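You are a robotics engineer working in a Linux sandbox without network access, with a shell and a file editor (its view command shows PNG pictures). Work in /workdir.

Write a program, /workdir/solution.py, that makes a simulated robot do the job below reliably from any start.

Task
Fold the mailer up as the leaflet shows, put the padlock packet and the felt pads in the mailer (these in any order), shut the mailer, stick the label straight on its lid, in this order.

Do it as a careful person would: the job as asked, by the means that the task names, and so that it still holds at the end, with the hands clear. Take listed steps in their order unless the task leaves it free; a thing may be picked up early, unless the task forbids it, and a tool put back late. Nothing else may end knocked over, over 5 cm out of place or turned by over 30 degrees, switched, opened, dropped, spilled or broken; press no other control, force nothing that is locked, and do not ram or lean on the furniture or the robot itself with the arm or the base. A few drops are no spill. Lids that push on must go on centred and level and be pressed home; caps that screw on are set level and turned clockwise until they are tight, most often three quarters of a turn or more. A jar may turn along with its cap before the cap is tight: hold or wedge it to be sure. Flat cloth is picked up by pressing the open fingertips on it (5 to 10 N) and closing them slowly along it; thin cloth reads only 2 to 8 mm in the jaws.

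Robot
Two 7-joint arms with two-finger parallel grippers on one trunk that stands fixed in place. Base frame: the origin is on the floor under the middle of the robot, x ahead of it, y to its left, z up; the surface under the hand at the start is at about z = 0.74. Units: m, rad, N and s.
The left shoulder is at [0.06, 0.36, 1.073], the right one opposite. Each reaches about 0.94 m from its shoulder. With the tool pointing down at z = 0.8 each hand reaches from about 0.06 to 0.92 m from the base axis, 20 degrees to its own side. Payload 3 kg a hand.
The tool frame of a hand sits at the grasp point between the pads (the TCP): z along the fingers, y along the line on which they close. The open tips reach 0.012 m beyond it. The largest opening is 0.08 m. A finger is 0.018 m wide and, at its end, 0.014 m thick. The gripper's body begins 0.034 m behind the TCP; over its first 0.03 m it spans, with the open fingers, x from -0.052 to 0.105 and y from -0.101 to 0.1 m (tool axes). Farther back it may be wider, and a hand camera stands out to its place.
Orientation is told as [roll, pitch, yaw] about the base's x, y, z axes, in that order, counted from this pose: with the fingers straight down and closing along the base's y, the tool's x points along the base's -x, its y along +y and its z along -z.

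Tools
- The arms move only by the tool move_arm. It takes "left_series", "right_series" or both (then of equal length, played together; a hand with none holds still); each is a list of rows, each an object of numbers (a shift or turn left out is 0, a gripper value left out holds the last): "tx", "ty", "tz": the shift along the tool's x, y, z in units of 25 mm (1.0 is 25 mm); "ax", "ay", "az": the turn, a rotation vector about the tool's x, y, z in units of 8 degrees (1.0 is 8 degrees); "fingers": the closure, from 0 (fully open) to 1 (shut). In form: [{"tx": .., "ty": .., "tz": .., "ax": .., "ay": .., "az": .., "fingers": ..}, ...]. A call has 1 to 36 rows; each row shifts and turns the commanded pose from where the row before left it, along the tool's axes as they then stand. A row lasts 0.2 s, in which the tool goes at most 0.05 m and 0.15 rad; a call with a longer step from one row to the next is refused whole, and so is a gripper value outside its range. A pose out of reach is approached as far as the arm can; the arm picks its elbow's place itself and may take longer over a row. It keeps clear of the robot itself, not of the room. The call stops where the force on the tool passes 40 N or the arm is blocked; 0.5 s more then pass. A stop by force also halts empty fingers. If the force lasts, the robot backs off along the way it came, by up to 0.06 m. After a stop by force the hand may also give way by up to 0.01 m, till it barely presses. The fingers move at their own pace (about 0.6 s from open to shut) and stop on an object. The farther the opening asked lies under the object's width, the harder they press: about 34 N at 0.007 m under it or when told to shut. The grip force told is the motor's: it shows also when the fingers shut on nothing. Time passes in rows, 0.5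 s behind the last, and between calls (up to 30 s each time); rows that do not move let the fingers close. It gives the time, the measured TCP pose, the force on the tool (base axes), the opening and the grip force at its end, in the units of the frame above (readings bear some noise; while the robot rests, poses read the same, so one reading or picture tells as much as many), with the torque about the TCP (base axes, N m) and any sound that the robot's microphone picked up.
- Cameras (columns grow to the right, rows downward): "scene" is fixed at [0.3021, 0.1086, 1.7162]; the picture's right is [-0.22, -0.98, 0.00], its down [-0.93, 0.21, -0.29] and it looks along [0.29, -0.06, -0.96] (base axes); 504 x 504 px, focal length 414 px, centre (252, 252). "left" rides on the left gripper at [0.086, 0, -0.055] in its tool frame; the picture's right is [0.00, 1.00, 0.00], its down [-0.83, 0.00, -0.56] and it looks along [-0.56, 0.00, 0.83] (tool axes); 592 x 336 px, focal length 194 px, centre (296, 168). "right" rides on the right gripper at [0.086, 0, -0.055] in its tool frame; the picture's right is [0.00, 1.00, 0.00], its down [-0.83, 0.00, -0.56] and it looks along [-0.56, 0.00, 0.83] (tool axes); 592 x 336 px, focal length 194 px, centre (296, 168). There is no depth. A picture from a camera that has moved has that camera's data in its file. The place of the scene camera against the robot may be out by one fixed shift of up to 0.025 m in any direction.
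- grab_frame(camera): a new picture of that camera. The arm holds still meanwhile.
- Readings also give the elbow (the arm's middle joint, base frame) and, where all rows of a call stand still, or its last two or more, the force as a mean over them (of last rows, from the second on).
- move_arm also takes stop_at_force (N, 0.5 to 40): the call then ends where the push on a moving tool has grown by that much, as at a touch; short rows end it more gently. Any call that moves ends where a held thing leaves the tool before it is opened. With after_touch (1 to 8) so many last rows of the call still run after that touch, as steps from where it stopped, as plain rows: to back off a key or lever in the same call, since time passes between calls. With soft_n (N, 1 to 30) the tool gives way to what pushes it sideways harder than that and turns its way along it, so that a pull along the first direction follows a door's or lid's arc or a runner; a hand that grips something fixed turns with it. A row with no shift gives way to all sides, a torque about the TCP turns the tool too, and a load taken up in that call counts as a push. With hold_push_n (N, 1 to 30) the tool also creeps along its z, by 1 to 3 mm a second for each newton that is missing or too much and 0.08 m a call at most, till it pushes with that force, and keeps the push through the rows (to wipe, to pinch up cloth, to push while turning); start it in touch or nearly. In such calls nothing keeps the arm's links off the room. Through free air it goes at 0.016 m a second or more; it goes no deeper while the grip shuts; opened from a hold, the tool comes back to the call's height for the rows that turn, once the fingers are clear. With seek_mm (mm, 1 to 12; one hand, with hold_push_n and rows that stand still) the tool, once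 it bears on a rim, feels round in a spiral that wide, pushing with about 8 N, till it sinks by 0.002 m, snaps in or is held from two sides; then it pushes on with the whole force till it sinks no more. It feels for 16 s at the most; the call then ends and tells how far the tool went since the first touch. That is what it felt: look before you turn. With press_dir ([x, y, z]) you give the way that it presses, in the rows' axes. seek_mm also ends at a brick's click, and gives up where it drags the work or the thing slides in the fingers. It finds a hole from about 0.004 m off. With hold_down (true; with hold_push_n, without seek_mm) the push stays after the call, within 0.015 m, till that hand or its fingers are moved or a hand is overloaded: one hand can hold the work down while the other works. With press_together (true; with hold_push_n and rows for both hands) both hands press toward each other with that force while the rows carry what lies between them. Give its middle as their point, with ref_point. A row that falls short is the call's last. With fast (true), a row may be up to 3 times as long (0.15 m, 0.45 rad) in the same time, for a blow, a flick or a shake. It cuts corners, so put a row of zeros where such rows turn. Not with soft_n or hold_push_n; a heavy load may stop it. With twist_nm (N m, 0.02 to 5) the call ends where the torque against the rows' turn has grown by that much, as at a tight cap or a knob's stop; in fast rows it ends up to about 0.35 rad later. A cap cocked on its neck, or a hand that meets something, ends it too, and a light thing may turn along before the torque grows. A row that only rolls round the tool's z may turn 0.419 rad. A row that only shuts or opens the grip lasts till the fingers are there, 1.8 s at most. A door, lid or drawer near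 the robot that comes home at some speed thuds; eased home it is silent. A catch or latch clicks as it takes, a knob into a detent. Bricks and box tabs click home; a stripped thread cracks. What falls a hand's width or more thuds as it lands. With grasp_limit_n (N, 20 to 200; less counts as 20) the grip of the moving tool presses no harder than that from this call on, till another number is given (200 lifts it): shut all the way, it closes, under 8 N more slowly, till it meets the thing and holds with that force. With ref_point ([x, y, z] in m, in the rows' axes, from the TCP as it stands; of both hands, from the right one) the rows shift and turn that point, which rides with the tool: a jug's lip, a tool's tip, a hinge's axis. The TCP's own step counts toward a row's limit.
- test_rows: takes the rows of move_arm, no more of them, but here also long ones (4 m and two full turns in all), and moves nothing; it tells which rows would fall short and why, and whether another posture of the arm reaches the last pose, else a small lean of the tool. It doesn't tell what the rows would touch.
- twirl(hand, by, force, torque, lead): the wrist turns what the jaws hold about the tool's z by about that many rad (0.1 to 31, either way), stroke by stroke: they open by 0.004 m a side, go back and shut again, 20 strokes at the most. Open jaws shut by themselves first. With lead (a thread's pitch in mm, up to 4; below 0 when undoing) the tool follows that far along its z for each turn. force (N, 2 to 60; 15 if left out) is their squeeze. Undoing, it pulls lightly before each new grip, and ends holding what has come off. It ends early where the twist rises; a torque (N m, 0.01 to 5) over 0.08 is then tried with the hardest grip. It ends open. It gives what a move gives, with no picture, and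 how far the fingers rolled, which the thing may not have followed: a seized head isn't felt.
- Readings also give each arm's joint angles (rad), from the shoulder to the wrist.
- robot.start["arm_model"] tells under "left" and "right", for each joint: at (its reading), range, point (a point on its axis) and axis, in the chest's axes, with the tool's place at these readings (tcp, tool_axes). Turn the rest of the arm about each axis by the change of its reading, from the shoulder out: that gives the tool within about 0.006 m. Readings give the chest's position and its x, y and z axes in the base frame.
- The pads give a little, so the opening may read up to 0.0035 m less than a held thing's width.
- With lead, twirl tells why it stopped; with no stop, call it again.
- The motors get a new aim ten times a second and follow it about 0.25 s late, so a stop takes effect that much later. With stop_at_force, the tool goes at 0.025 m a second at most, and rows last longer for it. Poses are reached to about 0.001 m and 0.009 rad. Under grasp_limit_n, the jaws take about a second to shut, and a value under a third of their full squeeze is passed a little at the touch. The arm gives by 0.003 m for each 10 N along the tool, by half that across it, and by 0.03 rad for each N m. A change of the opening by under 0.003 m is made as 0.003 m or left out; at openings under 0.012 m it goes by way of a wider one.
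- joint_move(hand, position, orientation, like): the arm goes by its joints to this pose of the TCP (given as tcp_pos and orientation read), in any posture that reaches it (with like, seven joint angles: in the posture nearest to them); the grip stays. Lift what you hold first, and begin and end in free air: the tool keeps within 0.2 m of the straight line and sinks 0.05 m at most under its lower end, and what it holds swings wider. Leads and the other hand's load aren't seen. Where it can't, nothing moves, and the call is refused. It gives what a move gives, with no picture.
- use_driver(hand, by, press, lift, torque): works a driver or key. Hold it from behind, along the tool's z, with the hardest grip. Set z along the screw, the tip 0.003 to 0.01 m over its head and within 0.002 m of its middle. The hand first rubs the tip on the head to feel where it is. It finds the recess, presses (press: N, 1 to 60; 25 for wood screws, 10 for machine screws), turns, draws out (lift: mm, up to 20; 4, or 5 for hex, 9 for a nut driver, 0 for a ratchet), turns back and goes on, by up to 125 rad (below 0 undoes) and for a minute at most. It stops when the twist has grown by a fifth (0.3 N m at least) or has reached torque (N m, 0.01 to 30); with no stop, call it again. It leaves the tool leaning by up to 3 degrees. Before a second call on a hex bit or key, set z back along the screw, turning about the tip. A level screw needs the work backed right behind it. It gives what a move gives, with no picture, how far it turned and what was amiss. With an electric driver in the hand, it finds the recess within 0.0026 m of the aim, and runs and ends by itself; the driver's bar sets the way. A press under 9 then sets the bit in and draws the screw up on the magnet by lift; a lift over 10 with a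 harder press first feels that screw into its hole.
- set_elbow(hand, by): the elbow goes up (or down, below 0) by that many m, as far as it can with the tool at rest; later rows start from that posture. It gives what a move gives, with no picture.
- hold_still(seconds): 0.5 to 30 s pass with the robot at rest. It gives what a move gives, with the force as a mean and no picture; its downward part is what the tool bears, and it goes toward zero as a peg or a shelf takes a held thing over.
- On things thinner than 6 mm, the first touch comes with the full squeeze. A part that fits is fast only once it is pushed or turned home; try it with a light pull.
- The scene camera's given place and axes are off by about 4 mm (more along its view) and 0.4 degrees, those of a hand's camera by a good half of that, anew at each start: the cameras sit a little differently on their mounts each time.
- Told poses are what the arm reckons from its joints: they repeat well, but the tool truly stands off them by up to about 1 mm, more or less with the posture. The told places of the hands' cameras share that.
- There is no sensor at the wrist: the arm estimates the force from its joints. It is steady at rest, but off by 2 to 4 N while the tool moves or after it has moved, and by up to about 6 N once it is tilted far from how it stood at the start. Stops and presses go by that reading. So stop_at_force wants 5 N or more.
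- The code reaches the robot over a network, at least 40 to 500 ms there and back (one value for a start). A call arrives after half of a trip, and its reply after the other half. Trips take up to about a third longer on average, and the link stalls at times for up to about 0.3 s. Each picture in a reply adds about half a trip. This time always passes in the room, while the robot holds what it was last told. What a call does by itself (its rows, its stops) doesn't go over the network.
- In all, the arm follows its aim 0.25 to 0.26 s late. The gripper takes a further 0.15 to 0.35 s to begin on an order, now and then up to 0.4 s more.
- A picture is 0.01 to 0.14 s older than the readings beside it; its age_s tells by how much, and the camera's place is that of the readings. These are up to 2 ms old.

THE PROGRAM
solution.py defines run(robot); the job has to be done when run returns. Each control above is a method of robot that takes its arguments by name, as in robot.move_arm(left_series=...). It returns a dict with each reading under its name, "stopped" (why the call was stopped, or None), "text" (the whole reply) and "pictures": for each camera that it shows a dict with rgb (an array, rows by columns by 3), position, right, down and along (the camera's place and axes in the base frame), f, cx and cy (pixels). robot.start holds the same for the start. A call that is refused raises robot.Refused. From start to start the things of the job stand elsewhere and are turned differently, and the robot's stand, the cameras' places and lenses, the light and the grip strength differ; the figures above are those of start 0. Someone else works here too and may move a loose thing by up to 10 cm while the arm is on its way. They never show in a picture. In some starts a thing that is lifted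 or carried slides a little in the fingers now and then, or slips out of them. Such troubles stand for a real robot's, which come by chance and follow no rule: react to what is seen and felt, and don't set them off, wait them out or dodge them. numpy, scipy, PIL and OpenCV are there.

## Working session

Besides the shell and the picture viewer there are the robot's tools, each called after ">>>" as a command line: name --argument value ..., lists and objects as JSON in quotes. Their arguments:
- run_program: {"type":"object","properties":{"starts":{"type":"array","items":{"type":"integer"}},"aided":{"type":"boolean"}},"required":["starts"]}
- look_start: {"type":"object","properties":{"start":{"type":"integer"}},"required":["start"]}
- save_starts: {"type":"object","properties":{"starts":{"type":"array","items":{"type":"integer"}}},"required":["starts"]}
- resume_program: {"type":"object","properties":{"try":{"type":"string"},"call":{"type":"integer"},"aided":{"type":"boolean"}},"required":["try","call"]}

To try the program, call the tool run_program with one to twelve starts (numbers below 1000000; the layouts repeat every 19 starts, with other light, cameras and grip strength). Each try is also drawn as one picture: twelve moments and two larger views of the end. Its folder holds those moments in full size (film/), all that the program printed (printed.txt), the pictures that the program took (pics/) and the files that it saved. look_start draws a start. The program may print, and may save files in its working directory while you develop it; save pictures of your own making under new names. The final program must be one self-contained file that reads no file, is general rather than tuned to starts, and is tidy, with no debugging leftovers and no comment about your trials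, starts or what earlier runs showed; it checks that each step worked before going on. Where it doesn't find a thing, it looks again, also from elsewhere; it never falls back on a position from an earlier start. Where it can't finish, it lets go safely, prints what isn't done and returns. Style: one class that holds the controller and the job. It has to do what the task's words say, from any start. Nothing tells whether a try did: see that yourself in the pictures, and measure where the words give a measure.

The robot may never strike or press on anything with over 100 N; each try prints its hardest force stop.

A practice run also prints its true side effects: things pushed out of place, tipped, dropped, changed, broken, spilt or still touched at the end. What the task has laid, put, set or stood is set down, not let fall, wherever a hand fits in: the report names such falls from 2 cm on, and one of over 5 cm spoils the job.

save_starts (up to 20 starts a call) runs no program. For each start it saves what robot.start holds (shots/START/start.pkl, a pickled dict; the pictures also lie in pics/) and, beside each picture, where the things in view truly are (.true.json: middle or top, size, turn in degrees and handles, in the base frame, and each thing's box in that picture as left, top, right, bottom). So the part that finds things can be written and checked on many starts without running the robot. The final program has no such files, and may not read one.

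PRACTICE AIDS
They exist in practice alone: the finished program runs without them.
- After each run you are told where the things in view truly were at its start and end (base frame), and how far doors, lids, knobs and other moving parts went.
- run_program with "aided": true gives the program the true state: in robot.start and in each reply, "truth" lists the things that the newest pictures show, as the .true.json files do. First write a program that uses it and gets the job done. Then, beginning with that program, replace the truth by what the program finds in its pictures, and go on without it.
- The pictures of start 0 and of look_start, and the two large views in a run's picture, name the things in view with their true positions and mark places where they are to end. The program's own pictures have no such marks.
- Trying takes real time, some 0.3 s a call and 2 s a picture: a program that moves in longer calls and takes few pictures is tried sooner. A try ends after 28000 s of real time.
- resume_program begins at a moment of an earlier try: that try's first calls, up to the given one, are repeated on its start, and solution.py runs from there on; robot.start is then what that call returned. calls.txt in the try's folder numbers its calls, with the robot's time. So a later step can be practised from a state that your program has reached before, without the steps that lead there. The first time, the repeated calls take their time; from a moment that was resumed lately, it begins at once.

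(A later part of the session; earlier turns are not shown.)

>>> run_program --starts '[190,207,196,205,192,201,198,199]' --aided true

```text
start 190: the program ran to its end; ended at 70 s after 49 calls; force stops 1, the hardest at 40 N; side effects: none; picture: runs/060_start190/film.png
truly, at the start (base frame, m): mailer middle [0.5, 0.056, 0.741], turned -118.0 degrees; padlock packet middle [0.691, 0.295, 0.765], turned -19.0 degrees; mailer inside top [0.503, 0.054, 0.743], turned -118.0 degrees; felt pads middle [0.729, 0.387, 0.763], turned -28.0 degrees; address label middle [0.631, -0.257, 0.815], turned -68.0 degrees; mailer right back ear middle [0.522, -0.093, 0.741], turned to 0.0 degrees (shut 90.0, open 0.0); mailer right outer wall middle [0.439, -0.059, 0.741], turned to -0.0 degrees (shut 90.0, open 0.0); mailer right wall top middle [0.422, -0.09, 0.741], turned to 0.0 degrees (shut 90.0, open 0.0); mailer right lid wing middle [0.607, -0.126, 0.741], turned to 0.0 degrees (shut 90.0, open 0.0); mailer right inner wall middle [0.406, -0.12, 0.741], turned to 0.0 degrees (shut 90.0, open 0.0); mailer left front ear middle [0.477, 0.205, 0.741], turned to -0.0 degrees (shut 90.0, open 0.0); mailer back wall middle [0.58, 0.014, 0.741], turned to -0.0 degrees (shut 90.0, open 0.0); mailer lid middle [0.658, -0.028, 0.741], turned to -0.0 degrees (shut 90.0, open 0.0); mailer right front ear middle [0.364, -0.009, 0.741], turned to -0.0 degrees (shut 90.0, open 0.0); label feeder middle [0.668, -0.242, 0.777], turned -68.0 degrees; mailer left inner wall middle [0.593, 0.232, 0.741], turned to 0.0 degrees (shut 90.0, open 0.0)
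truly, at the end (base frame, m): mailer middle [0.454, 0.012, 0.742], turned -91.0 degrees; padlock packet middle [0.691, 0.295, 0.765], turned -19.0 degrees; mailer inside top [0.458, 0.012, 0.743], turned -91.0 degrees; felt pads middle [0.729, 0.387, 0.763], turned -28.0 degrees; address label middle [0.631, -0.257, 0.815], turned -68.0 degrees; mailer left back ear middle [0.545, 0.132, 0.741], turned to -0.0 degrees (shut 90.0, open 0.0); mailer right back ear middle [0.542, -0.111, 0.742], turned to 0.7 degrees (shut 90.0, open 0.0); mailer left wall top middle [0.457, 0.177, 0.742], turned to 0.0 degrees (shut 90.0, open 0.0); mailer right wall top middle [0.452, -0.153, 0.742], turned to 0.0 degrees (shut 90.0, open 0.0); mailer left inner wall middle [0.457, 0.211, 0.742], turned to 0.0 degrees (shut 90.0, open 0.0); mailer left outer wall middle [0.456, 0.142, 0.742], turned to 0.0 degrees (shut 90.0, open 0.0); mailer right inner wall middle [0.451, -0.187, 0.742], turned to -0.0 degrees (shut 90.0, open 0.0); mailer right outer wall middle [0.452, -0.118, 0.742], turned to 0.0 degrees (shut 90.0, open 0.0); mailer right lid wing middle [0.633, -0.101, 0.742], turned to 0.0 degrees (shut 90.0, open 0.0); mailer left lid wing middle [0.636, 0.119, 0.742], turned to 0.0 degrees (shut 90.0, open 0.0); label feeder middle [0.668, -0.242, 0.777], turned -68.0 degrees
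truly, parts that move: mailer right back ear turns from 90 (shut) to 0 (open) degrees: 0 at the start, 0 to 0.8 on the way, 0.7 at the end; mailer right outer wall turns from 90 (shut) to 0 (open) degrees: -0 at the start, -0 to -0 on the way, 0 at the end; mailer right wall top turns from 90 (shut) to 0 (open) degrees: 0 at the start, 0 to 0 on the way, 0 at the end; mailer right lid wing turns from 90 (shut) to 0 (open) degrees: 0 at the start, 0 to 0 on the way, 0 at the end; mailer right inner wall turns from 90 (shut) to 0 (open) degrees: 0 at the start, 0 to 0 on the way, -0 at the end; mailer left front ear turns from 90 (shut) to 0 (open) degrees: -0 at the start, -0 to -0 on the way, -0 at the end; mailer back wall turns from 90 (shut) to 0 (open) degrees: -0 at the start, -0 to -0 on the way, -0 at the end; mailer lid turns from 90 (shut) to 0 (open) degrees: -0 at the start, -0 to -0 on the way, -0 at the end

start 207: the program ran to its end; ended at 721 s after 308 calls; force stops 0; side effects: none; picture: runs/060_start207/film.png
truly, at the start (base frame, m): mailer middle [0.463, 0.022, 0.741], turned -99.0 degrees; padlock packet middle [0.748, 0.363, 0.765], turned 82.0 degrees; mailer inside top [0.467, 0.022, 0.743], turned -99.0 degrees; felt pads middle [0.651, 0.384, 0.763], turned 73.0 degrees; address label middle [0.656, -0.292, 0.815], turned -62.0 degrees; mailer right lid wing middle [0.624, -0.114, 0.741], turned to 0.0 degrees (shut 90.0, open 0.0); mailer right back ear middle [0.533, -0.111, 0.741], turned to 0.0 degrees (shut 90.0, open 0.0); label feeder middle [0.692, -0.273, 0.777], turned -62.0 degrees; mailer lid middle [0.641, -0.005, 0.741], turned to -0.0 degrees (shut 90.0, open 0.0); mailer back wall middle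 [0.553, 0.008, 0.741], turned to -0.0 degrees (shut 90.0, open 0.0); mailer tuck flap middle [0.725, -0.018, 0.741], turned to -0.0 degrees (shut 90.0, open 0.0); mailer right outer wall middle [0.443, -0.106, 0.741], turned to -0.0 degrees (shut 90.0, open 0.0); mailer right wall top middle [0.438, -0.141, 0.741], turned to 0.0 degrees (shut 90.0, open 0.0); mailer right inner wall middle [0.433, -0.175, 0.741], turned to 0.0 degrees (shut 90.0, open 0.0); order board middle [0.7, 0.374, 0.747], turned 78.0 degrees; mailer left lid wing middle [0.658, 0.104, 0.741], turned to 0.0 degrees (shut 90.0, open 0.0)
truly, at the end (base frame, m): address label middle [0.458, -0.023, 0.804], turned -90.0 degrees; mailer lid middle [0.457, -0.001, 0.802], turned to 91.5 degrees (shut 90.0, open 0.0); mailer right wall top middle [0.457, -0.097, 0.804], turned to 93.0 degrees (shut 90.0, open 0.0); mailer back wall middle [0.515, -0.001, 0.773], turned to 90.8 degrees (shut 90.0, open 0.0); mailer right lid wing middle [0.458, -0.088, 0.779], turned to 89.9 degrees (shut 90.0, open 0.0); mailer right inner wall middle [0.457, -0.093, 0.773], turned to 86.4 degrees (shut 90.0, open 0.0); mailer left wall top middle [0.456, 0.094, 0.804], turned to 91.7 degrees (shut 90.0, open 0.0); mailer right outer wall middle [0.457, -0.1, 0.773], turned to 89.6 degrees (shut 90.0, open 0.0); mailer tuck flap middle [0.4, -0.002, 0.772], turned to 88.1 degrees (shut 90.0, open 0.0); mailer front wall middle [0.397, -0.002, 0.773], turned to 89.4 degrees (shut 90.0, open 0.0); mailer right front ear middle [0.424, -0.097, 0.772], turned to 89.5 degrees (shut 90.0, open 0.0); mailer left lid wing middle [0.457, 0.085, 0.779], turned to 90.4 degrees (shut 90.0, open 0.0); mailer left inner wall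 middle [0.456, 0.09, 0.773], turned to 87.7 degrees (shut 90.0, open 0.0); mailer left outer wall middle [0.456, 0.097, 0.773], turned to 89.6 degrees (shut 90.0, open 0.0); mailer left front ear middle [0.423, 0.093, 0.772], turned to 89.5 degrees (shut 90.0, open 0.0); order board middle [0.7, 0.374, 0.747], turned 78.0 degrees
truly, parts that move: mailer right lid wing turns from 90 (shut) to 0 (open) degrees: 0 at the start, 0 to 159.2 on the way, 89.9 at the end; mailer right back ear turns from 90 (shut) to 0 (open) degrees: 0 at the start, -8.6 to 159.1 on the way, 89.5 at the end; mailer lid turns from 90 (shut) to 0 (open) degrees: -0 at the start, -90.8 to 91.5 on the way, 91.5 at the end; mailer back wall turns from 90 (shut) to 0 (open) degrees: -0 at the start, -0 to 139 on the way, 90.8 at the end; mailer tuck flap turns from 90 (shut) to 0 (open) degrees: -0 at the start, -1.3 to 116.2 on the way, 88.1 at the end; mailer right outer wall turns from 90 (shut) to 0 (open) degrees: -0 at the start, -0 to 90.4 on the way, 89.6 at the end; mailer right wall top turns from 90 (shut) to 0 (open) degrees: 0 at the start, 0 to 99.2 on the way, 93 at the end; mailer right inner wall turns from 90 (shut) to 0 (open) degrees: 0 at the start, 0 to 110.6 on the way, 86.4 at the end

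start 196: the program ran to its end; ended at 717 s after 303 calls; force stops 0; side effects: none; picture: runs/060_start196/film.png
truly, at the start (base frame, m): mailer middle [0.384, 0.053, 0.741], turned -71.0 degrees; padlock packet middle [0.574, 0.46, 0.765], turned -167.0 degrees; mailer inside top [0.388, 0.055, 0.743], turned -71.0 degrees; felt pads middle [0.589, 0.361, 0.763], turned -176.0 degrees; address label middle [0.557, -0.241, 0.815], turned -77.0 degrees; mailer right back ear middle [0.507, -0.033, 0.741], turned to 0.0 degrees (shut 90.0, open 0.0); mailer right outer wall middle [0.426, -0.07, 0.741], turned to -0.0 degrees (shut 90.0, open 0.0); mailer right wall top middle [0.437, -0.103, 0.741], turned to 0.0 degrees (shut 90.0, open 0.0); mailer right inner wall middle [0.448, -0.135, 0.741], turned to 0.0 degrees (shut 90.0, open 0.0); mailer right lid wing middle [0.59, 0.007, 0.741], turned to 0.0 degrees (shut 90.0, open 0.0); mailer right front ear middle [0.338, -0.09, 0.741], turned to -0.0 degrees (shut 90.0, open 0.0); label feeder middle [0.597, -0.232, 0.777], turned -77.0 degrees; mailer left inner wall middle [0.32, 0.242, 0.741], turned to 0.0 degrees (shut 90.0, open 0.0); mailer back wall middle [0.47, 0.082, 0.741], turned to -0.0 degrees (shut 90.0, open 0.0); order board middle [0.581, 0.41, 0.747], turned -171.0 degrees; mailer left back ear middle [0.43, 0.197, 0.741], turned to 0.0 degrees (shut 90.0, open 0.0)
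truly, at the end (base frame, m): address label middle [0.444, -0.026, 0.804], turned -89.0 degrees; mailer lid middle [0.446, -0.002, 0.802], turned to 91.5 degrees (shut 90.0, open 0.0); mailer right wall top middle [0.447, -0.098, 0.804], turned to 92.7 degrees (shut 90.0, open 0.0); mailer back wall middle [0.504, -0.001, 0.773], turned to 90.8 degrees (shut 90.0, open 0.0); mailer right lid wing middle [0.448, -0.09, 0.779], turned to 89.3 degrees (shut 90.0, open 0.0); mailer right inner wall middle [0.447, -0.094, 0.773], turned to 86.6 degrees (shut 90.0, open 0.0); mailer left wall top middle [0.443, 0.093, 0.804], turned to 91.4 degrees (shut 90.0, open 0.0); mailer right outer wall middle [0.447, -0.101, 0.773], turned to 89.6 degrees (shut 90.0, open 0.0); mailer tuck flap middle [0.389, -0.004, 0.772], turned to 88.1 degrees (shut 90.0, open 0.0); mailer front wall middle [0.386, -0.004, 0.773], turned to 89.4 degrees (shut 90.0, open 0.0); mailer right front ear middle [0.414, -0.098, 0.772], turned to 89.5 degrees (shut 90.0, open 0.0); mailer left lid wing middle [0.444, 0.084, 0.779], turned to 91.4 degrees (shut 90.0, open 0.0); mailer left inner wall middle [0.443, 0.089, 0.773], turned to 87.9 degrees (shut 90.0, open 0.0); mailer left outer wall middle [0.443, 0.096, 0.773], turned to 89.6 degrees (shut 90.0, open 0.0); mailer left front ear middle [0.41, 0.092, 0.772], turned to 89.5 degrees (shut 90.0, open 0.0); label feeder middle [0.596, -0.232, 0.777], turned -77.0 degrees
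truly, parts that move: mailer right back ear turns from 90 (shut) to 0 (open) degrees: 0 at the start, -5.9 to 158.5 on the way, 89.5 at the end; mailer right outer wall turns from 90 (shut) to 0 (open) degrees: -0 at the start, -0 to 90.4 on the way, 89.6 at the end; mailer right wall top turns from 90 (shut) to 0 (open) degrees: 0 at the start, -0.1 to 99.2 on the way, 92.7 at the end; mailer right inner wall turns from 90 (shut) to 0 (open) degrees: 0 at the start, 0 to 110.6 on the way, 86.6 at the end; mailer right lid wing turns from 90 (shut) to 0 (open) degrees: 0 at the start, 0 to 158.1 on the way, 89.3 at the end; mailer right front ear turns from 90 (shut) to 0 (open) degrees: -0 at the start, -59.9 to 153 on the way, 89.5 at the end; mailer left inner wall turns from 90 (shut) to 0 (open) degrees: 0 at the start, 0 to 108.4 on the way, 87.9 at the end; mailer back wall turns from 90 (shut) to 0 (open) degrees: -0 at the start, -0 to 137.7 on the way, 90.8 at the end

start 205: the program ran to its end; ended at 155 s after 71 calls; force stops 0; side effects: order right side is still touched; order right inner is still touched; picture: runs/060_start205/film.png
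truly, at the start (base frame, m): mailer middle [0.388, 0.029, 0.741], turned -112.0 degrees; padlock packet middle [0.45, 0.408, 0.765], turned -25.0 degrees; mailer inside top [0.392, 0.027, 0.743], turned -112.0 degrees; felt pads middle [0.498, 0.495, 0.763], turned -34.0 degrees; address label middle [0.539, -0.245, 0.815], turned -68.0 degrees; mailer leaflet middle [0.816, -0.029, 0.873], turned -92.0 degrees; mailer tuck flap middle [0.633, -0.07, 0.741], turned to -0.0 degrees (shut 90.0, open 0.0); mailer lid middle [0.554, -0.038, 0.741], turned to -0.0 degrees (shut 90.0, open 0.0); mailer left lid wing middle [0.596, 0.064, 0.741], turned to 0.0 degrees (shut 90.0, open 0.0); label feeder middle [0.577, -0.229, 0.777], turned -68.0 degrees; mailer right lid wing middle [0.514, -0.141, 0.741], turned to 0.0 degrees (shut 90.0, open 0.0); mailer back wall middle [0.472, -0.005, 0.741], turned to -0.0 degrees (shut 90.0, open 0.0); mailer left back ear middle [0.516, 0.108, 0.741], turned to 0.0 degrees (shut 90.0, open 0.0); order board middle [0.474, 0.452, 0.747], turned -29.0 degrees; mailer right back ear middle [0.425, -0.117, 0.741], turned to 0.0 degrees (shut 90.0, open 0.0); mailer left outer wall middle [0.436, 0.149, 0.741], turned to -0.0 degrees (shut 90.0, open 0.0)
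truly, at the end (base frame, m): mailer middle [0.358, 0.033, 0.741], turned -90.0 degrees; padlock packet middle [0.45, 0.408, 0.765], turned -25.0 degrees; mailer inside top [0.362, 0.033, 0.743], turned -90.0 degrees; felt pads middle [0.498, 0.495, 0.763], turned -34.0 degrees; address label middle [0.539, -0.245, 0.815], turned -68.0 degrees; mailer right wall top middle [0.357, -0.132, 0.741], turned to 0.0 degrees (shut 90.0, open 0.0); mailer right outer wall middle [0.357, -0.097, 0.741], turned to -0.0 degrees (shut 90.0, open 0.0); mailer right inner wall middle [0.357, -0.166, 0.741], turned to -0.0 degrees (shut 90.0, open 0.0); mailer left front ear middle [0.276, 0.155, 0.76], turned to 0.0 degrees (shut 90.0, open 0.0); mailer right back ear middle [0.424, -0.088, 0.771], turned to -0.9 degrees (shut 90.0, open 0.0); mailer right front ear middle [0.275, -0.088, 0.76], turned to 0.0 degrees (shut 90.0, open 0.0); mailer left outer wall middle [0.359, 0.163, 0.742], turned to 0.0 degrees (shut 90.0, open 0.0); mailer left wall top middle [0.359, 0.198, 0.742], turned to -0.0 degrees (shut 90.0, open 0.0); mailer front wall middle [0.274, 0.034, 0.76], turned to 37.3 degrees (shut 90.0, open 0.0); mailer left inner wall middle [0.359, 0.232, 0.742], turned to -0.0 degrees (shut 90.0, open 0.0); mailer right lid wing middle [0.459, -0.078, 0.854], turned to 0.2 degrees (shut 90.0, open 0.0)
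truly, parts that move: mailer tuck flap turns from 90 (shut) to 0 (open) degrees: -0 at the start, -1.3 to 0.4 on the way, -1.3 at the end; mailer lid turns from 90 (shut) to 0 (open) degrees: -0 at the start, -33.1 to 5 on the way, -13.4 at the end; mailer left lid wing turns from 90 (shut) to 0 (open) degrees: 0 at the start, 0 to 0.1 on the way, 0.1 at the end; mailer right lid wing turns from 90 (shut) to 0 (open) degrees: 0 at the start, 0 to 0.3 on the way, 0.2 at the end; mailer back wall turns from 90 (shut) to 0 (open) degrees: -0 at the start, -0 to 139.8 on the way, 76.3 at the end; mailer left back ear turns from 90 (shut) to 0 (open) degrees: 0 at the start, -10.3 to 0.9 on the way, -0.9 at the end; mailer right back ear turns from 90 (shut) to 0 (open) degrees: 0 at the start, -10.3 to 0.6 on the way, -0.9 at the end; mailer left outer wall turns from 90 (shut) to 0 (open) degrees: -0 at the start, -0 to 1.2 on the way, 0 at the end

start 192: the program ran to its end; ended at 671 s after 304 calls; force stops 0; side effects: none; picture: runs/060_start192/film.png
truly, at the start (base frame, m): mailer middle [0.518, 0.058, 0.741], turned -80.0 degrees; padlock packet middle [0.633, 0.304, 0.765], turned 51.0 degrees; mailer inside top [0.522, 0.059, 0.743], turned -80.0 degrees; felt pads middle [0.56, 0.372, 0.763], turned 42.0 degrees; address label middle [0.606, -0.323, 0.815], turned -101.0 degrees; label feeder middle [0.646, -0.33, 0.777], turned -101.0 degrees; mailer left inner wall middle [0.483, 0.254, 0.741], turned to 0.0 degrees (shut 90.0, open 0.0); mailer left wall top middle [0.489, 0.221, 0.741], turned to 0.0 degrees (shut 90.0, open 0.0); mailer right inner wall middle [0.552, -0.138, 0.741], turned to 0.0 degrees (shut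 90.0, open 0.0); mailer left outer wall middle [0.495, 0.186, 0.741], turned to -0.0 degrees (shut 90.0, open 0.0); mailer right wall top middle [0.546, -0.104, 0.741], turned to 0.0 degrees (shut 90.0, open 0.0); mailer left front ear middle [0.409, 0.162, 0.741], turned to -0.0 degrees (shut 90.0, open 0.0); mailer right back ear middle [0.627, -0.045, 0.741], turned to 0.0 degrees (shut 90.0, open 0.0); order board middle [0.597, 0.338, 0.747], turned 47.0 degrees; mailer right outer wall middle [0.54, -0.07, 0.741], turned to -0.0 degrees (shut 90.0, open 0.0); mailer left back ear middle [0.585, 0.193, 0.741], turned to 0.0 degrees (shut 90.0, open 0.0)
truly, at the end (base frame, m): address label middle [0.457, -0.034, 0.804], turned -89.0 degrees; mailer lid middle [0.457, -0.015, 0.802], turned to 91.5 degrees (shut 90.0, open 0.0); mailer right wall top middle [0.456, -0.11, 0.804], turned to 93.3 degrees (shut 90.0, open 0.0); mailer back wall middle [0.515, -0.015, 0.773], turned to 90.8 degrees (shut 90.0, open 0.0); mailer right lid wing middle [0.457, -0.102, 0.779], turned to 90.3 degrees (shut 90.0, open 0.0); mailer right inner wall middle [0.456, -0.106, 0.773], turned to 86.0 degrees (shut 90.0, open 0.0); mailer left wall top middle [0.457, 0.08, 0.804], turned to 91.8 degrees (shut 90.0, open 0.0); mailer tuck flap middle [0.4, -0.015, 0.772], turned to 88.1 degrees (shut 90.0, open 0.0); mailer right outer wall middle [0.456, -0.113, 0.773], turned to 89.6 degrees (shut 90.0, open 0.0); mailer front wall middle [0.397, -0.015, 0.773], turned to 89.3 degrees (shut 90.0, open 0.0); mailer right front ear middle [0.423, -0.11, 0.772], turned to 89.5 degrees (shut 90.0, open 0.0); mailer left lid wing middle [0.458, 0.072, 0.779], turned to 89.1 degrees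 (shut 90.0, open 0.0); mailer left inner wall middle [0.457, 0.076, 0.773], turned to 87.5 degrees (shut 90.0, open 0.0); mailer left outer wall middle [0.457, 0.084, 0.773], turned to 89.6 degrees (shut 90.0, open 0.0); mailer left front ear middle [0.424, 0.08, 0.772], turned to 89.5 degrees (shut 90.0, open 0.0); order board middle [0.597, 0.338, 0.747], turned 47.0 degrees
truly, parts that move: mailer left inner wall turns from 90 (shut) to 0 (open) degrees: 0 at the start, 0 to 108.9 on the way, 87.5 at the end; mailer left wall top turns from 90 (shut) to 0 (open) degrees: 0 at the start, 0 to 99.3 on the way, 91.8 at the end; mailer right inner wall turns from 90 (shut) to 0 (open) degrees: 0 at the start, 0 to 110.6 on the way, 86 at the end; mailer left outer wall turns from 90 (shut) to 0 (open) degrees: -0 at the start, -0 to 90.4 on the way, 89.6 at the end; mailer right wall top turns from 90 (shut) to 0 (open) degrees: 0 at the start, 0 to 99.1 on the way, 93.3 at the end; mailer left front ear turns from 90 (shut) to 0 (open) degrees: -0 at the start, -58.2 to 154.4 on the way, 89.5 at the end; mailer right back ear turns from 90 (shut) to 0 (open) degrees: 0 at the start, -6.8 to 161.3 on the way, 89.5 at the end; mailer right outer wall turns from 90 (shut) to 0 (open) degrees: -0 at the start, -0 to 90.4 on the way, 89.6 at the end

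start 201: the program ran to its end; ended at 675 s after 305 calls; force stops 0; side effects: none; picture: runs/060_start201/film.png
truly, at the start (base frame, m): mailer middle [0.471, -0.02, 0.741], turned -94.0 degrees; padlock packet middle [0.522, 0.407, 0.765], turned -151.0 degrees; mailer inside top [0.475, -0.02, 0.743], turned -94.0 degrees; felt pads middle [0.564, 0.316, 0.763], turned -160.0 degrees; address label middle [0.605, -0.343, 0.815], turned -97.0 degrees; label feeder middle [0.645, -0.348, 0.777], turned -97.0 degrees; mailer right lid wing middle [0.642, -0.143, 0.741], turned to 0.0 degrees (shut 90.0, open 0.0); mailer right back ear middle [0.551, -0.147, 0.741], turned to 0.0 degrees (shut 90.0, open 0.0); order board middle [0.543, 0.362, 0.747], turned -155.0 degrees; mailer lid middle [0.65, -0.033, 0.741], turned to -0.0 degrees (shut 90.0, open 0.0); mailer right wall top middle [0.458, -0.184, 0.741], turned to 0.0 degrees (shut 90.0, open 0.0); mailer right inner wall middle [0.456, -0.218, 0.741], turned to 0.0 degrees (shut 90.0, open 0.0); mailer tuck flap middle [0.735, -0.039, 0.741], turned to -0.0 degrees (shut 90.0, open 0.0); mailer right outer wall middle [0.461, -0.149, 0.741], turned to -0.0 degrees (shut 90.0, open 0.0); mailer back wall middle [0.561, -0.026, 0.741], turned to -0.0 degrees (shut 90.0, open 0.0); mailer leaflet middle [0.927, -0.024, 0.873], turned -83.0 degrees
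truly, at the end (base frame, m): address label middle [0.451, -0.031, 0.804], turned -91.0 degrees; mailer lid middle [0.453, -0.011, 0.802], turned to 91.5 degrees (shut 90.0, open 0.0); mailer right wall top middle [0.451, -0.106, 0.804], turned to 92.8 degrees (shut 90.0, open 0.0); mailer back wall middle [0.511, -0.011, 0.773], turned to 90.8 degrees (shut 90.0, open 0.0); mailer right lid wing middle [0.452, -0.098, 0.779], turned to 89.1 degrees (shut 90.0, open 0.0); mailer right inner wall middle [0.451, -0.102, 0.773], turned to 86.5 degrees (shut 90.0, open 0.0); mailer right outer wall middle [0.451, -0.109, 0.773], turned to 89.6 degrees (shut 90.0, open 0.0); mailer left wall top middle [0.453, 0.084, 0.804], turned to 91.7 degrees (shut 90.0, open 0.0); mailer tuck flap middle [0.396, -0.01, 0.772], turned to 88.1 degrees (shut 90.0, open 0.0); mailer front wall middle [0.393, -0.01, 0.773], turned to 89.4 degrees (shut 90.0, open 0.0); mailer right front ear middle [0.418, -0.106, 0.772], turned to 89.5 degrees (shut 90.0, open 0.0); mailer left lid wing middle [0.454, 0.076, 0.779], turned to 89.6 degrees (shut 90.0, open 0.0); mailer left inner wall middle [0.453, 0.081, 0.773], turned to 87.6 degrees (shut 90.0, open 0.0); mailer left outer wall middle [0.453, 0.088, 0.773], turned to 89.6 degrees (shut 90.0, open 0.0); mailer left front ear middle [0.42, 0.085, 0.772], turned to 89.5 degrees (shut 90.0, open 0.0); order board middle [0.543, 0.362, 0.747], turned -155.0 degrees
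truly, parts that move: mailer right lid wing turns from 90 (shut) to 0 (open) degrees: 0 at the start, 0 to 158 on the way, 89.1 at the end; mailer right back ear turns from 90 (shut) to 0 (open) degrees: 0 at the start, -5.5 to 159 on the way, 89.5 at the end; mailer lid turns from 90 (shut) to 0 (open) degrees: -0 at the start, -88 to 91.5 on the way, 91.5 at the end; mailer right wall top turns from 90 (shut) to 0 (open) degrees: 0 at the start, 0 to 99.2 on the way, 92.8 at the end; mailer right inner wall turns from 90 (shut) to 0 (open) degrees: 0 at the start, 0 to 111 on the way, 86.5 at the end; mailer tuck flap turns from 90 (shut) to 0 (open) degrees: -0 at the start, -1.3 to 115.9 on the way, 88.1 at the end; mailer right outer wall turns from 90 (shut) to 0 (open) degrees: -0 at the start, -0 to 90.4 on the way, 89.6 at the end; mailer back wall turns from 90 (shut) to 0 (open) degrees: -0 at the start, -0 to 137.5 on the way, 90.8 at the end

start 198: the program ran to its end; ended at 779 s after 306 calls; force stops 1, the hardest at 40 N; side effects: none; picture: runs/060_start198/film.png
truly, at the start (base frame, m): mailer middle [0.366, -0.046, 0.741], turned -103.0 degrees; padlock packet middle [0.405, 0.326, 0.765], turned -123.0 degrees; mailer inside top [0.37, -0.047, 0.743], turned -103.0 degrees; felt pads middle [0.485, 0.266, 0.763], turned -132.0 degrees; address label middle [0.494, -0.343, 0.815], turned -94.0 degrees; order board middle [0.445, 0.296, 0.747], turned -127.0 degrees; mailer left inner wall middle [0.412, 0.148, 0.741], turned to 0.0 degrees (shut 90.0, open 0.0); mailer left wall top middle [0.404, 0.114, 0.741], turned to 0.0 degrees (shut 90.0, open 0.0); mailer left outer wall middle [0.396, 0.08, 0.741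], turned to -0.0 degrees (shut 90.0, open 0.0); mailer leaflet middle [0.774, -0.025, 0.873], turned -101.0 degrees; mailer left back ear middle [0.481, 0.051, 0.741], turned to 0.0 degrees (shut 90.0, open 0.0); mailer left front ear middle [0.307, 0.092, 0.741], turned to -0.0 degrees (shut 90.0, open 0.0); mailer tuck flap middle [0.624, -0.107, 0.741], turned to -0.0 degrees (shut 90.0, open 0.0); label feeder middle [0.534, -0.346, 0.777], turned -94.0 degrees; mailer right lid wing middle [0.516, -0.195, 0.741], turned to 0.0 degrees (shut 90.0, open 0.0); mailer lid middle [0.541, -0.088, 0.741], turned to -0.0 degrees (shut 90.0, open 0.0)
truly, at the end (base frame, m): address label middle [0.416, -0.08, 0.804], turned -90.0 degrees; mailer lid middle [0.415, -0.058, 0.802], turned to 91.5 degrees (shut 90.0, open 0.0); mailer right wall top middle [0.414, -0.153, 0.804], turned to 93.3 degrees (shut 90.0, open 0.0); mailer back wall middle [0.473, -0.058, 0.773], turned to 90.8 degrees (shut 90.0, open 0.0); mailer right lid wing middle [0.415, -0.145, 0.779], turned to 89.2 degrees (shut 90.0, open 0.0); mailer right inner wall middle [0.414, -0.149, 0.773], turned to 86.0 degrees (shut 90.0, open 0.0); mailer right outer wall middle [0.414, -0.156, 0.773], turned to 89.6 degrees (shut 90.0, open 0.0); mailer tuck flap middle [0.358, -0.058, 0.772], turned to 88.1 degrees (shut 90.0, open 0.0); mailer left wall top middle [0.415, 0.037, 0.804], turned to 92.0 degrees (shut 90.0, open 0.0); mailer front wall middle [0.355, -0.058, 0.773], turned to 89.4 degrees (shut 90.0, open 0.0); mailer right front ear middle [0.381, -0.153, 0.772], turned to 89.5 degrees (shut 90.0, open 0.0); mailer left lid wing middle [0.416, 0.029, 0.779], turned to 91.2 degrees (shut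 90.0, open 0.0); mailer left inner wall middle [0.415, 0.034, 0.773], turned to 87.4 degrees (shut 90.0, open 0.0); mailer left outer wall middle [0.415, 0.041, 0.773], turned to 89.6 degrees (shut 90.0, open 0.0); mailer left front ear middle [0.382, 0.037, 0.772], turned to 89.5 degrees (shut 90.0, open 0.0); order board middle [0.445, 0.296, 0.747], turned -127.0 degrees
truly, parts that move: mailer left inner wall turns from 90 (shut) to 0 (open) degrees: 0 at the start, 0 to 110.6 on the way, 87.4 at the end; mailer left wall top turns from 90 (shut) to 0 (open) degrees: 0 at the start, 0 to 99.3 on the way, 92 at the end; mailer left outer wall turns from 90 (shut) to 0 (open) degrees: -0 at the start, -0 to 90.4 on the way, 89.6 at the end; mailer left back ear turns from 90 (shut) to 0 (open) degrees: 0 at the start, -7.5 to 148.3 on the way, 89.5 at the end; mailer left front ear turns from 90 (shut) to 0 (open) degrees: -0 at the start, -59.3 to 150.6 on the way, 89.5 at the end; mailer tuck flap turns from 90 (shut) to 0 (open) degrees: -0 at the start, -1.4 to 115.8 on the way, 88.1 at the end; mailer right lid wing turns from 90 (shut) to 0 (open) degrees: 0 at the start, 0 to 157.6 on the way, 89.2 at the end; mailer lid turns from 90 (shut) to 0 (open) degrees: -0 at the start, -89 to 91.5 on the way, 91.5 at the end

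start 199: the program ran to its end; ended at 733 s after 302 calls; force stops 0; side effects: none; picture: runs/060_start199/film.png
truly, at the start (base frame, m): mailer middle [0.476, -0.071, 0.741], turned -58.0 degrees; padlock packet middle [0.472, 0.295, 0.765], turned -158.0 degrees; mailer inside top [0.479, -0.068, 0.743], turned -58.0 degrees; felt pads middle [0.502, 0.199, 0.763], turned -167.0 degrees; address label middle [0.54, -0.449, 0.815], turned -75.0 degrees; mailer left lid wing middle [0.569, 0.119, 0.741], turned to 0.0 degrees (shut 90.0, open 0.0); order board middle [0.487, 0.247, 0.747], turned -162.0 degrees; mailer left back ear middle [0.487, 0.08, 0.741], turned to 0.0 degrees (shut 90.0, open 0.0); label feeder middle [0.579, -0.438, 0.777], turned -75.0 degrees; mailer lid middle [0.628, 0.025, 0.741], turned to -0.0 degrees (shut 90.0, open 0.0); mailer tuck flap middle [0.7, 0.071, 0.741], turned to -0.0 degrees (shut 90.0, open 0.0); mailer left wall top middle [0.388, 0.069, 0.741], turned to 0.0 degrees (shut 90.0, open 0.0); mailer left inner wall middle [0.369, 0.098, 0.741], turned to 0.0 degrees (shut 90.0, open 0.0); mailer right inner wall middle [0.582, -0.239, 0.741], turned to 0.0 degrees (shut 90.0, open 0.0); mailer left outer wall middle [0.406, 0.039, 0.741], turned to -0.0 degrees (shut 90.0, open 0.0); mailer back wall middle [0.553, -0.022, 0.741], turned to -0.0 degrees (shut 90.0, open 0.0)
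truly, at the end (base frame, m): mailer middle [0.449, -0.122, 0.741], turned -90.0 degrees; address label middle [0.451, -0.141, 0.804], turned -90.0 degrees; mailer lid middle [0.449, -0.122, 0.802], turned to 91.5 degrees (shut 90.0, open 0.0); mailer right wall top middle [0.449, -0.217, 0.804], turned to 92.7 degrees (shut 90.0, open 0.0); mailer back wall middle [0.507, -0.121, 0.773], turned to 90.8 degrees (shut 90.0, open 0.0); mailer right lid wing middle [0.45, -0.208, 0.779], turned to 91.2 degrees (shut 90.0, open 0.0); mailer right inner wall middle [0.449, -0.213, 0.773], turned to 86.7 degrees (shut 90.0, open 0.0); mailer left wall top middle [0.448, -0.026, 0.804], turned to 91.6 degrees (shut 90.0, open 0.0); mailer right outer wall middle [0.449, -0.22, 0.773], turned to 89.6 degrees (shut 90.0, open 0.0); mailer tuck flap middle [0.392, -0.122, 0.772], turned to 88.1 degrees (shut 90.0, open 0.0); mailer front wall middle [0.389, -0.122, 0.773], turned to 89.4 degrees (shut 90.0, open 0.0); mailer right front ear middle [0.416, -0.217, 0.772], turned to 89.5 degrees (shut 90.0, open 0.0); mailer left lid wing middle [0.449, -0.035, 0.779], turned to 90.9 degrees (shut 90.0, open 0.0); mailer left inner wall middle [0.448, -0.03, 0.773], turned to 87.7 degrees (shut 90.0, open 0.0); mailer left outer wall middle [0.448, -0.023, 0.773], turned to 89.6 degrees (shut 90.0, open 0.0); mailer left front ear middle [0.415, -0.027, 0.772], turned to 89.5 degrees (shut 90.0, open 0.0)
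truly, parts that move: mailer left lid wing turns from 90 (shut) to 0 (open) degrees: 0 at the start, 0 to 160.5 on the way, 90.9 at the end; mailer left back ear turns from 90 (shut) to 0 (open) degrees: 0 at the start, -6.1 to 145.7 on the way, 89.5 at the end; mailer lid turns from 90 (shut) to 0 (open) degrees: -0 at the start, -88.6 to 91.5 on the way, 91.5 at the end; mailer tuck flap turns from 90 (shut) to 0 (open) degrees: -0 at the start, -1.3 to 116.5 on the way, 88.1 at the end; mailer left wall top turns from 90 (shut) to 0 (open) degrees: 0 at the start, 0 to 99.2 on the way, 91.6 at the end; mailer left inner wall turns from 90 (shut) to 0 (open) degrees: 0 at the start, 0 to 109.4 on the way, 87.7 at the end; mailer right inner wall turns from 90 (shut) to 0 (open) degrees: 0 at the start, 0 to 110 on the way, 86.7 at the end; mailer left outer wall turns from 90 (shut) to 0 (open) degrees: -0 at the start, -0 to 90.4 on the way, 89.6 at the end
```

```bash
cd /workdir && ./chk 060 220; echo; cut -c1-260 runs/060_start190/log.txt | tail -22; echo; cut -c1-260 runs/060_start205/log.txt | tail -14
```

```text
190:46  67.6 slide_to_edg:613 L[-161 69 15] {f+/table 0, f+/lBE 0, f-/table 0, f-/lOW 2, f-/lWT 0, f-/lIW 2} R[162 85 15] g1.0 {f+/table -0, f-/table -0, f-/rBE 0} STOP row 6 (right hand):  at 40 N (t
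190:EXC Trouble('the blank does not come to the edge of the table') [('f', 6), ('fold_mailer', 1243), ('wrap', 82), ('fold_walls', 641), ('wrap', 82), ('slide_to_edge', 617)]
192:55 110.9 fold_back_wa:726 L[-46 151 90] | left hand out of reach, : row 10 (row 10: the arm is stretched; short by 0.008 m and 0.0 rad)
192:== label_on_lid -> [20.   1.3  0.1] LID=92 TF=88 add[18 1 64|1 t2] box[-1 0 1|0] t0: call 303, t=670 DONE
196:== label_on_lid -> [22.  -2.  -1.3] LID=92 TF=88 add[24 -3 64|-0 t2] box[-0 -1 1|-0] t0: call 302, t=716 DONE
198:26  46.5 bend_front_c:686 L[-46 -140 18] | left hand out of reach, : row 8 (row 8: the arm would meet the robot's body; short by 0.019 m and 0.0 rad)
198:123 332.3 roll_inner_w:914 L[-95 -8 31] g24.1 {body/lOW 2, body/lWT 0, body/lIW 1} STOP row 2 (left hand):  at 40 N (th
198:== label_on_lid -> [22.   2.6  0.3] TF=88 LID=92 add[21 2 64|0 t2] box[-1 1 1|0] t0: call 305, t=777 DONE
199:121 306.6 roll_inner_w:912 L[-94 -7 41] g26.4 {f-/lIW 0} | left hand out of reach, : row 1 (row 1: the arm can't take that pose from this posture; short by 0.0 m and 0.052 rad)
199:== label_on_lid -> [20.   2.5 -0.3] LID=92 TF=88 add[19 2 64|-0 t2] box[0 0 1|-0] t0: call 301, t=732 DONE
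201:54 106.8 fold_back_wa:726 L[-45 149 90] F[0 3 -2] | left hand out of reach, : row 10 (row 10: the arm is stretched; short by 0.01 m and 0.0 rad)
201:== label_on_lid -> [20.  -0.4  0.4] LID=92 TF=88 add[19 -2 64|-1 t2] box[-1 -1 1|0] t0: call 304, t=675 DONE
205:66 149.2 fold_front_w:741 L[-120 -85 70] LIM l q4=2.96 STOP row 1 (left hand): the arm was blocked (arm near the robot's body); t
205:67 150.6 fold_front_w:741 L[-119 -86 70] LIM l q4=2.96 STOP row 2 (left hand): the arm was blocked (arm near the robot's body); t
205:68 151.9 fold_front_w:741 L[-119 -86 70] LIM l q4=2.96 STOP row 1 (left hand): the arm was blocked (arm near the robot's body); t
205:69 153.2 fold_front_w:741 L[-119 -86 70] LIM l q4=2.96 STOP row 1 (left hand): the arm was blocked (arm near the robot's body); t
205:70 154.5 fold_front_w:741 L[-119 -86 70] LIM l q4=2.96 STOP row 1 (left hand): the arm was blocked (arm near the robot's body); t
205:EXC Trouble('the arm is held up') [('f', 6), ('fold_mailer', 1243), ('wrap', 82), ('fold_walls', 667), ('wrap', 82), ('fold_front_wall', 741), ('work', 457), ('move', 433)]
207:== label_on_lid -> [22.   1.4 -0.3] LID=92 TF=88 add[21 1 64|-0 t2] box[-1 1 1|-0] t0: call 307, t=720 DONE

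   look@607 moved 0 box [-56. 500. -28.] err [-0.4  0.5  0.1]  |  box[1 -0 1|-0] t0
   look@607 moved 21 box [-19. 442.  -6.] err [ 0.1  1.  -0.5]  |  box[-0 -1 2|1] t0
   look@607 moved 17 box [-17. 444.  -5.] err [0.2 1.5 0.4]  |  box[-0 -1 1|-0] t0
   look@607 moved 15 box [-16. 446.  -4.] err [-0.2  1.   0. ]  |  box[0 -1 2|-0] t0
   look@607 moved 15 box [-16. 446.  -4.] err [-0.6  1.   0.1]  |  box[1 -1 2|-0] t0
46  67.6 slide_to_edg:613 L[-161 69 15] {f+/table 0, f+/lBE 0, f-/table 0, f-/lOW 2, f-/lWT 0, f-/lIW 2} R[162 85 15] g1.0 {f+/table -0, f-/table -0, f-/rBE 0} STOP row 6 (right hand): the force on the tool passed its limit at 40 N (t
         box[2 4 2|2] t0
EXC Trouble('the blank does not come to the edge of the table') [('f', 6), ('fold_mailer', 1243), ('wrap', 82), ('fold_walls', 641), ('wrap', 82), ('slide_to_edge', 617)]
   (exc)  box[-2 -3 2|-1] t0

   look@624 moved 1 box [-30. 355.  -0.] err [ 0.2 -1.2 -0.1]  |  box[-0 1 1|0] t0
   look@636 moved 4 box [-31. 358.  -1.] err [ 1.1 -6.5  0.1] BW:30 base:29 FW:38 | ~BW=26 ~FW=38 box[-1 6 28|-0] t26
== crease_walls -> True ~BW=26 ~FW=38 box[-1 6 28|-0] t26: call 40, t=78
   look@652 moved 1 box [-32. 359.  -1.] err [ 0.2 -0.1  0.3] BW:30 FW:38 | BW=24 FW=37 box[-0 0 1|-0] t0
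== fold_back_wall LID=-13 BW=77 FW=37 box[-1 -2 1|1] t0: call 56, t=126
   look@659 moved 2 box [-32. 357.  -0.] err [-0.5 -0.2 -0.5] BW:77 FW:37 LID:-15 | LID=-13 ~BW=76 ~FW=37 box[0 0 1|0] t0
66 149.2 fold_front_w:741 L[-120 -85 70] LIM l q4=2.96 STOP row 1 (left hand): the arm was blocked (arm near the robot's body); t
67 150.6 fold_front_w:741 L[-119 -86 70] LIM l q4=2.96 STOP row 2 (left hand): the arm was blocked (arm near the robot's body); t
        ~LID=-13 ~BW=76 FW=37 box[-1 1 1|0] t0
68 151.9 fold_front_w:741 L[-119 -86 70] LIM l q4=2.96 STOP row 1 (left hand): the arm was blocked (arm near the robot's body); t
69 153.2 fold_front_w:741 L[-119 -86 70] LIM l q4=2.96 STOP row 1 (left hand): the arm was blocked (arm near the robot's body); t
70 154.5 fold_front_w:741 L[-119 -86 70] LIM l q4=2.96 STOP row 1 (left hand): the arm was blocked (arm near the robot's body); t
EXC Trouble('the arm is held up') [('f', 6), ('fold_mailer', 1243), ('wrap', 82), ('fold_walls', 667), ('wrap', 82), ('fold_front_wall', 741), ('work', 457), ('move', 433)]
   (exc) ~LID=-13 ~BW=76 FW=37 box[-1 1 1|0] t0
```

```bash
cd /workdir && cut -c1-260 runs/060_start190/full.txt | head -70
```

```text
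1   0.8 survey:535 L[-319 415 280]
         box[-56 500 1|-28] t0
3   3.6 survey:535 R[93 511 280]
8  11.4 survey:545 L[-202 670 230]
10  16.8 survey:545 R[168 472 230]
13  19.3 slide_to_edg:606 L[-210 80 230] R[210 80 230]
         box[0 -0 1|-0] t0
   look@607 moved 0 box [-56. 500. -28.] err [-0.4  0.5  0.1]  |  box[1 -0 1|-0] t0
16  22.0 slide_to_edg:611 L[-169 78 23] R[169 78 24]
17  23.9 slide_to_edg:612 L[-161 70 16] {f+/table 1, f+/lBE 1, f-/table 1, f-/lOW 2, f-/lWT 1, f-/lIW 1} R[162 70 15] {f+/table 1, f+/rOW 2, f+/rWT 1, f+/rIW 2, f-/table 1, f-/rBE 0}
18  28.2 slide_to_edg:613 L[-114 -31 16] {f+/table 1, f+/lBE 0, f-/table 1, f-/lWT 2} R[171 121 15] {f+/table 1, f-/table 1}
         box[61 -35 2|23] t0
19  30.4 slide_to_edg:616 L[-165 74 126] R[165 75 126]
         box[-9 -16 2|-5] t0
20  32.0 slide_to_edg:606 L[-210 79 230] R[210 80 231]
   look@607 moved 21 box [-19. 442.  -6.] err [ 0.1  1.  -0.5]  |  box[-0 -1 2|1] t0
23  34.6 slide_to_edg:611 L[-169 78 23] R[169 78 24]
24  36.5 slide_to_edg:612 L[-161 70 16] {f+/table 1, f+/lBE 0, f-/table 1, f-/lWT 2} R[161 70 15] {f+/table 0, f+/rOW 2, f+/rWT 0, f+/rIW 1, f-/table 0, f-/rBE 1}
25  39.1 slide_to_edg:613 L[-160 70 15] {f+/table 0, f+/lBE 1, f-/table 0, f-/lOW 1, f-/lWT 0, f-/lIW 2} R[161 102 15] {f+/table 1, f-/table 1, f-/rBE 1}
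         box[2 1 1|1] t0
26  40.6 slide_to_edg:616 L[-165 74 125] R[165 74 124]
         box[-7 -14 1|-5] t0
27  42.0 slide_to_edg:606 L[-210 79 229] R[210 79 230]
   look@607 moved 17 box [-17. 444.  -5.] err [0.2 1.5 0.4]  |  box[-0 -1 1|-0] t0
30  44.9 slide_to_edg:611 L[-169 78 23] R[169 78 23]
31  46.7 slide_to_edg:612 L[-162 70 15] {f+/table 1, f+/lBE 1, f-/table 1, f-/lWT 1, f-/lIW 1} R[161 70 15] {f+/table 0, f-/table 0, f-/rBE 0}
         box[-0 -1 2|-0] t0
32  48.6 slide_to_edg:613 L[-161 70 15] {f+/table 0, f+/lBE 0, f-/table 0, f-/lWT 1} R[161 95 15] {f+/table 0, f-/table 0, f-/rBE 0}
         box[1 1 2|1] t0
33  50.1 slide_to_edg:616 L[-166 74 124] R[166 74 124]
         box[-6 -12 2|-4] t0
34  51.6 slide_to_edg:606 L[-209 80 230] R[211 79 229]
   look@607 moved 15 box [-16. 446.  -4.] err [-0.2  1.   0. ]  |  box[0 -1 2|-0] t0
37  54.4 slide_to_edg:611 L[-169 77 23] R[169 77 22]
38  56.3 slide_to_edg:612 L[-162 71 15] F[-2 2 4] {f+/table 0, f+/lBE 1, f-/table 0, f-/lWT 2, f-/lIW 2} R[161 70 15] {f+/table 0, f+/rOW 2, f+/rWT 1, f+/rIW 2, f-/table 0, f-/rBE 0}
39  58.1 slide_to_edg:613 L[-160 69 15] F[0 0 5] {f+/table 1, f+/lBE 0, f-/table 1, f-/lOW 2, f-/lWT 0} R[162 92 15] {f+/table 0, f-/table 0, f-/rBE 0}
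40  59.6 slide_to_edg:616 L[-165 73 125] R[165 73 124]
         box[-5 -12 2|-4] t0
41  61.1 slide_to_edg:606 L[-210 80 230] R[210 79 228] e[0 -1 -2|0]
   look@607 moved 15 box [-16. 446.  -4.] err [-0.6  1.   0.1]  |  box[1 -1 2|-0] t0
44  63.9 slide_to_edg:611 L[-169 77 23] R[170 77 22]
45  65.8 slide_to_edg:612 L[-162 69 15] F[0 1 4] {f+/table 0, f+/lBE 1, f-/table 0, f-/lWT 0, f-/lIW 1} R[161 69 15] {f+/table 0, f+/rOW 2, f+/rWT 0, f+/rIW 2, f-/table 0, f-/rBE 0}
46  67.6 slide_to_edg:613 L[-161 69 15] {f+/table 0, f+/lBE 0, f-/table 0, f-/lOW 2, f-/lWT 0, f-/lIW 2} R[162 85 15] g1.0 {f+/table -0, f-/table -0, f-/rBE 0} STOP row 6 (right hand): the force on the tool passed its limit at 40 N (t
         box[2 4 2|2] t0
47  68.4 slide_to_edg:613 L[-161 71 16] {f+/table 1, f+/lBE 0, f-/table 1, f-/lOW 2, f-/lWT 1, f-/lIW 2} R[160 92 16] {f+/table 1, f-/table 1, f-/rBE 0}
         box[3 8 2|3] t0
48  69.9 slide_to_edg:616 L[-166 75 125] R[164 74 125]
         box[-2 -3 2|-1] t0
EXC Trouble('the blank does not come to the edge of the table') [('f', 6), ('fold_mailer', 1243), ('wrap', 82), ('fold_walls', 641), ('wrap', 82), ('slide_to_edge', 617)]
   (exc)  box[-2 -3 2|-1] t0
```

```bash
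cd /workdir && cut -c1-260 runs/060_start205/full.txt | tail -42
```

```text
38  78.4 crease_walls:634 L[-210 80 230] R[211 79 229]
        ~BW=26 ~FW=38 box[-2 10 28|-1] t26
   look@636 moved 4 box [-31. 358.  -1.] err [ 1.1 -6.5  0.1] BW:30 base:29 FW:38 | ~BW=26 ~FW=38 box[-1 6 28|-0] t26
== crease_walls -> True ~BW=26 ~FW=38 box[-1 6 28|-0] t26: call 40, t=78
41  80.7 fold_walls:647 L[-210 72 280]
43  84.7 fold_walls:647 L[-260 60 260]
44  85.8 fold_walls:648 R[211 79 280]
46  91.5 tip_onto_bas:703 R[9 -2 86]
        BW=26 FW=38 box[-1 6 28|-0] t26
47  95.4 tip_onto_bas:704 R[11 -35 26]
        BW=24 FW=38 box[-1 0 6|-0] t5
48  96.5 press:468 R[10 -35 22] F[4 1 1]
        BW=24 FW=37 box[-1 0 4|-0] t2
49  98.1 press:469 R[10 -35 17] e[-0 -0 6|0] F[4 -3 17] {f+/base 0, f-/base 0}
        BW=24 FW=37 box[-1 0 1|-0] t0
   look@652 moved 1 box [-32. 359.  -1.] err [ 0.2 -0.1  0.3] BW:30 FW:38 | BW=24 FW=37 box[-0 0 1|-0] t0
51 101.7 fold_back_wa:720 L[-131 255 79]
        BW=24 FW=37 box[-1 0 1|-0] t0
54 119.7 fold_back_wa:724 L[-45 20 60] e[0 10 7|0] F[-1 19 13] {f+/LID 0, f-/LID 0}
        LID=-33 BW=140 lBE=-10 rBE=-10 FW=37 box[-1 -3 1|1] t0
55 123.5 fold_back_wa:726 L[-195 159 132]
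        LID=-13 BW=77 FW=37 box[-1 -2 1|1] t0
56 126.0 fold_back_wa:730 L[-290 169 281]
== fold_back_wall LID=-13 BW=77 FW=37 box[-1 -2 1|1] t0: call 56, t=126
57 127.4 fold_walls:655 R[10 -35 30]
        LID=-13 BW=76 FW=37 box[-1 -2 1|1] t0
58 130.0 fold_walls:656 R[151 -0 280]
        LID=-13 BW=76 ~FW=37 box[-1 -2 1|1] t0
   look@659 moved 2 box [-32. 357.  -0.] err [-0.5 -0.2 -0.5] BW:77 FW:37 LID:-15 | LID=-13 ~BW=76 ~FW=37 box[0 0 1|0] t0
63 143.1 hold_outer_w:734 R[163 9 22]
        LID=-13 BW=76 FW=37 box[0 0 1|0] t0
64 144.9 hold_outer_w:735 R[163 10 17] e[0 0 7|0] F[9 -3 23] {f+/table 2, f+/rIW 0, f-/table 2, f-/rOW 0}
65 148.3 fold_walls:666 L[-119 -86 70] LIM l q4=2.96
        ~LID=-13 ~BW=76 FW=37 box[0 1 1|0] t0
66 149.2 fold_front_w:741 L[-120 -85 70] LIM l q4=2.96 STOP row 1 (left hand): the arm was blocked (arm near the robot's body); t
67 150.6 fold_front_w:741 L[-119 -86 70] LIM l q4=2.96 STOP row 2 (left hand): the arm was blocked (arm near the robot's body); t
        ~LID=-13 ~BW=76 FW=37 box[-1 1 1|0] t0
68 151.9 fold_front_w:741 L[-119 -86 70] LIM l q4=2.96 STOP row 1 (left hand): the arm was blocked (arm near the robot's body); t
69 153.2 fold_front_w:741 L[-119 -86 70] LIM l q4=2.96 STOP row 1 (left hand): the arm was blocked (arm near the robot's body); t
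70 154.5 fold_front_w:741 L[-119 -86 70] LIM l q4=2.96 STOP row 1 (left hand): the arm was blocked (arm near the robot's body); t
EXC Trouble('the arm is held up') [('f', 6), ('fold_mailer', 1243), ('wrap', 82), ('fold_walls', 667), ('wrap', 82), ('fold_front_wall', 741), ('work', 457), ('move', 433)]
   (exc) ~LID=-13 ~BW=76 FW=37 box[-1 1 1|0] t0
```

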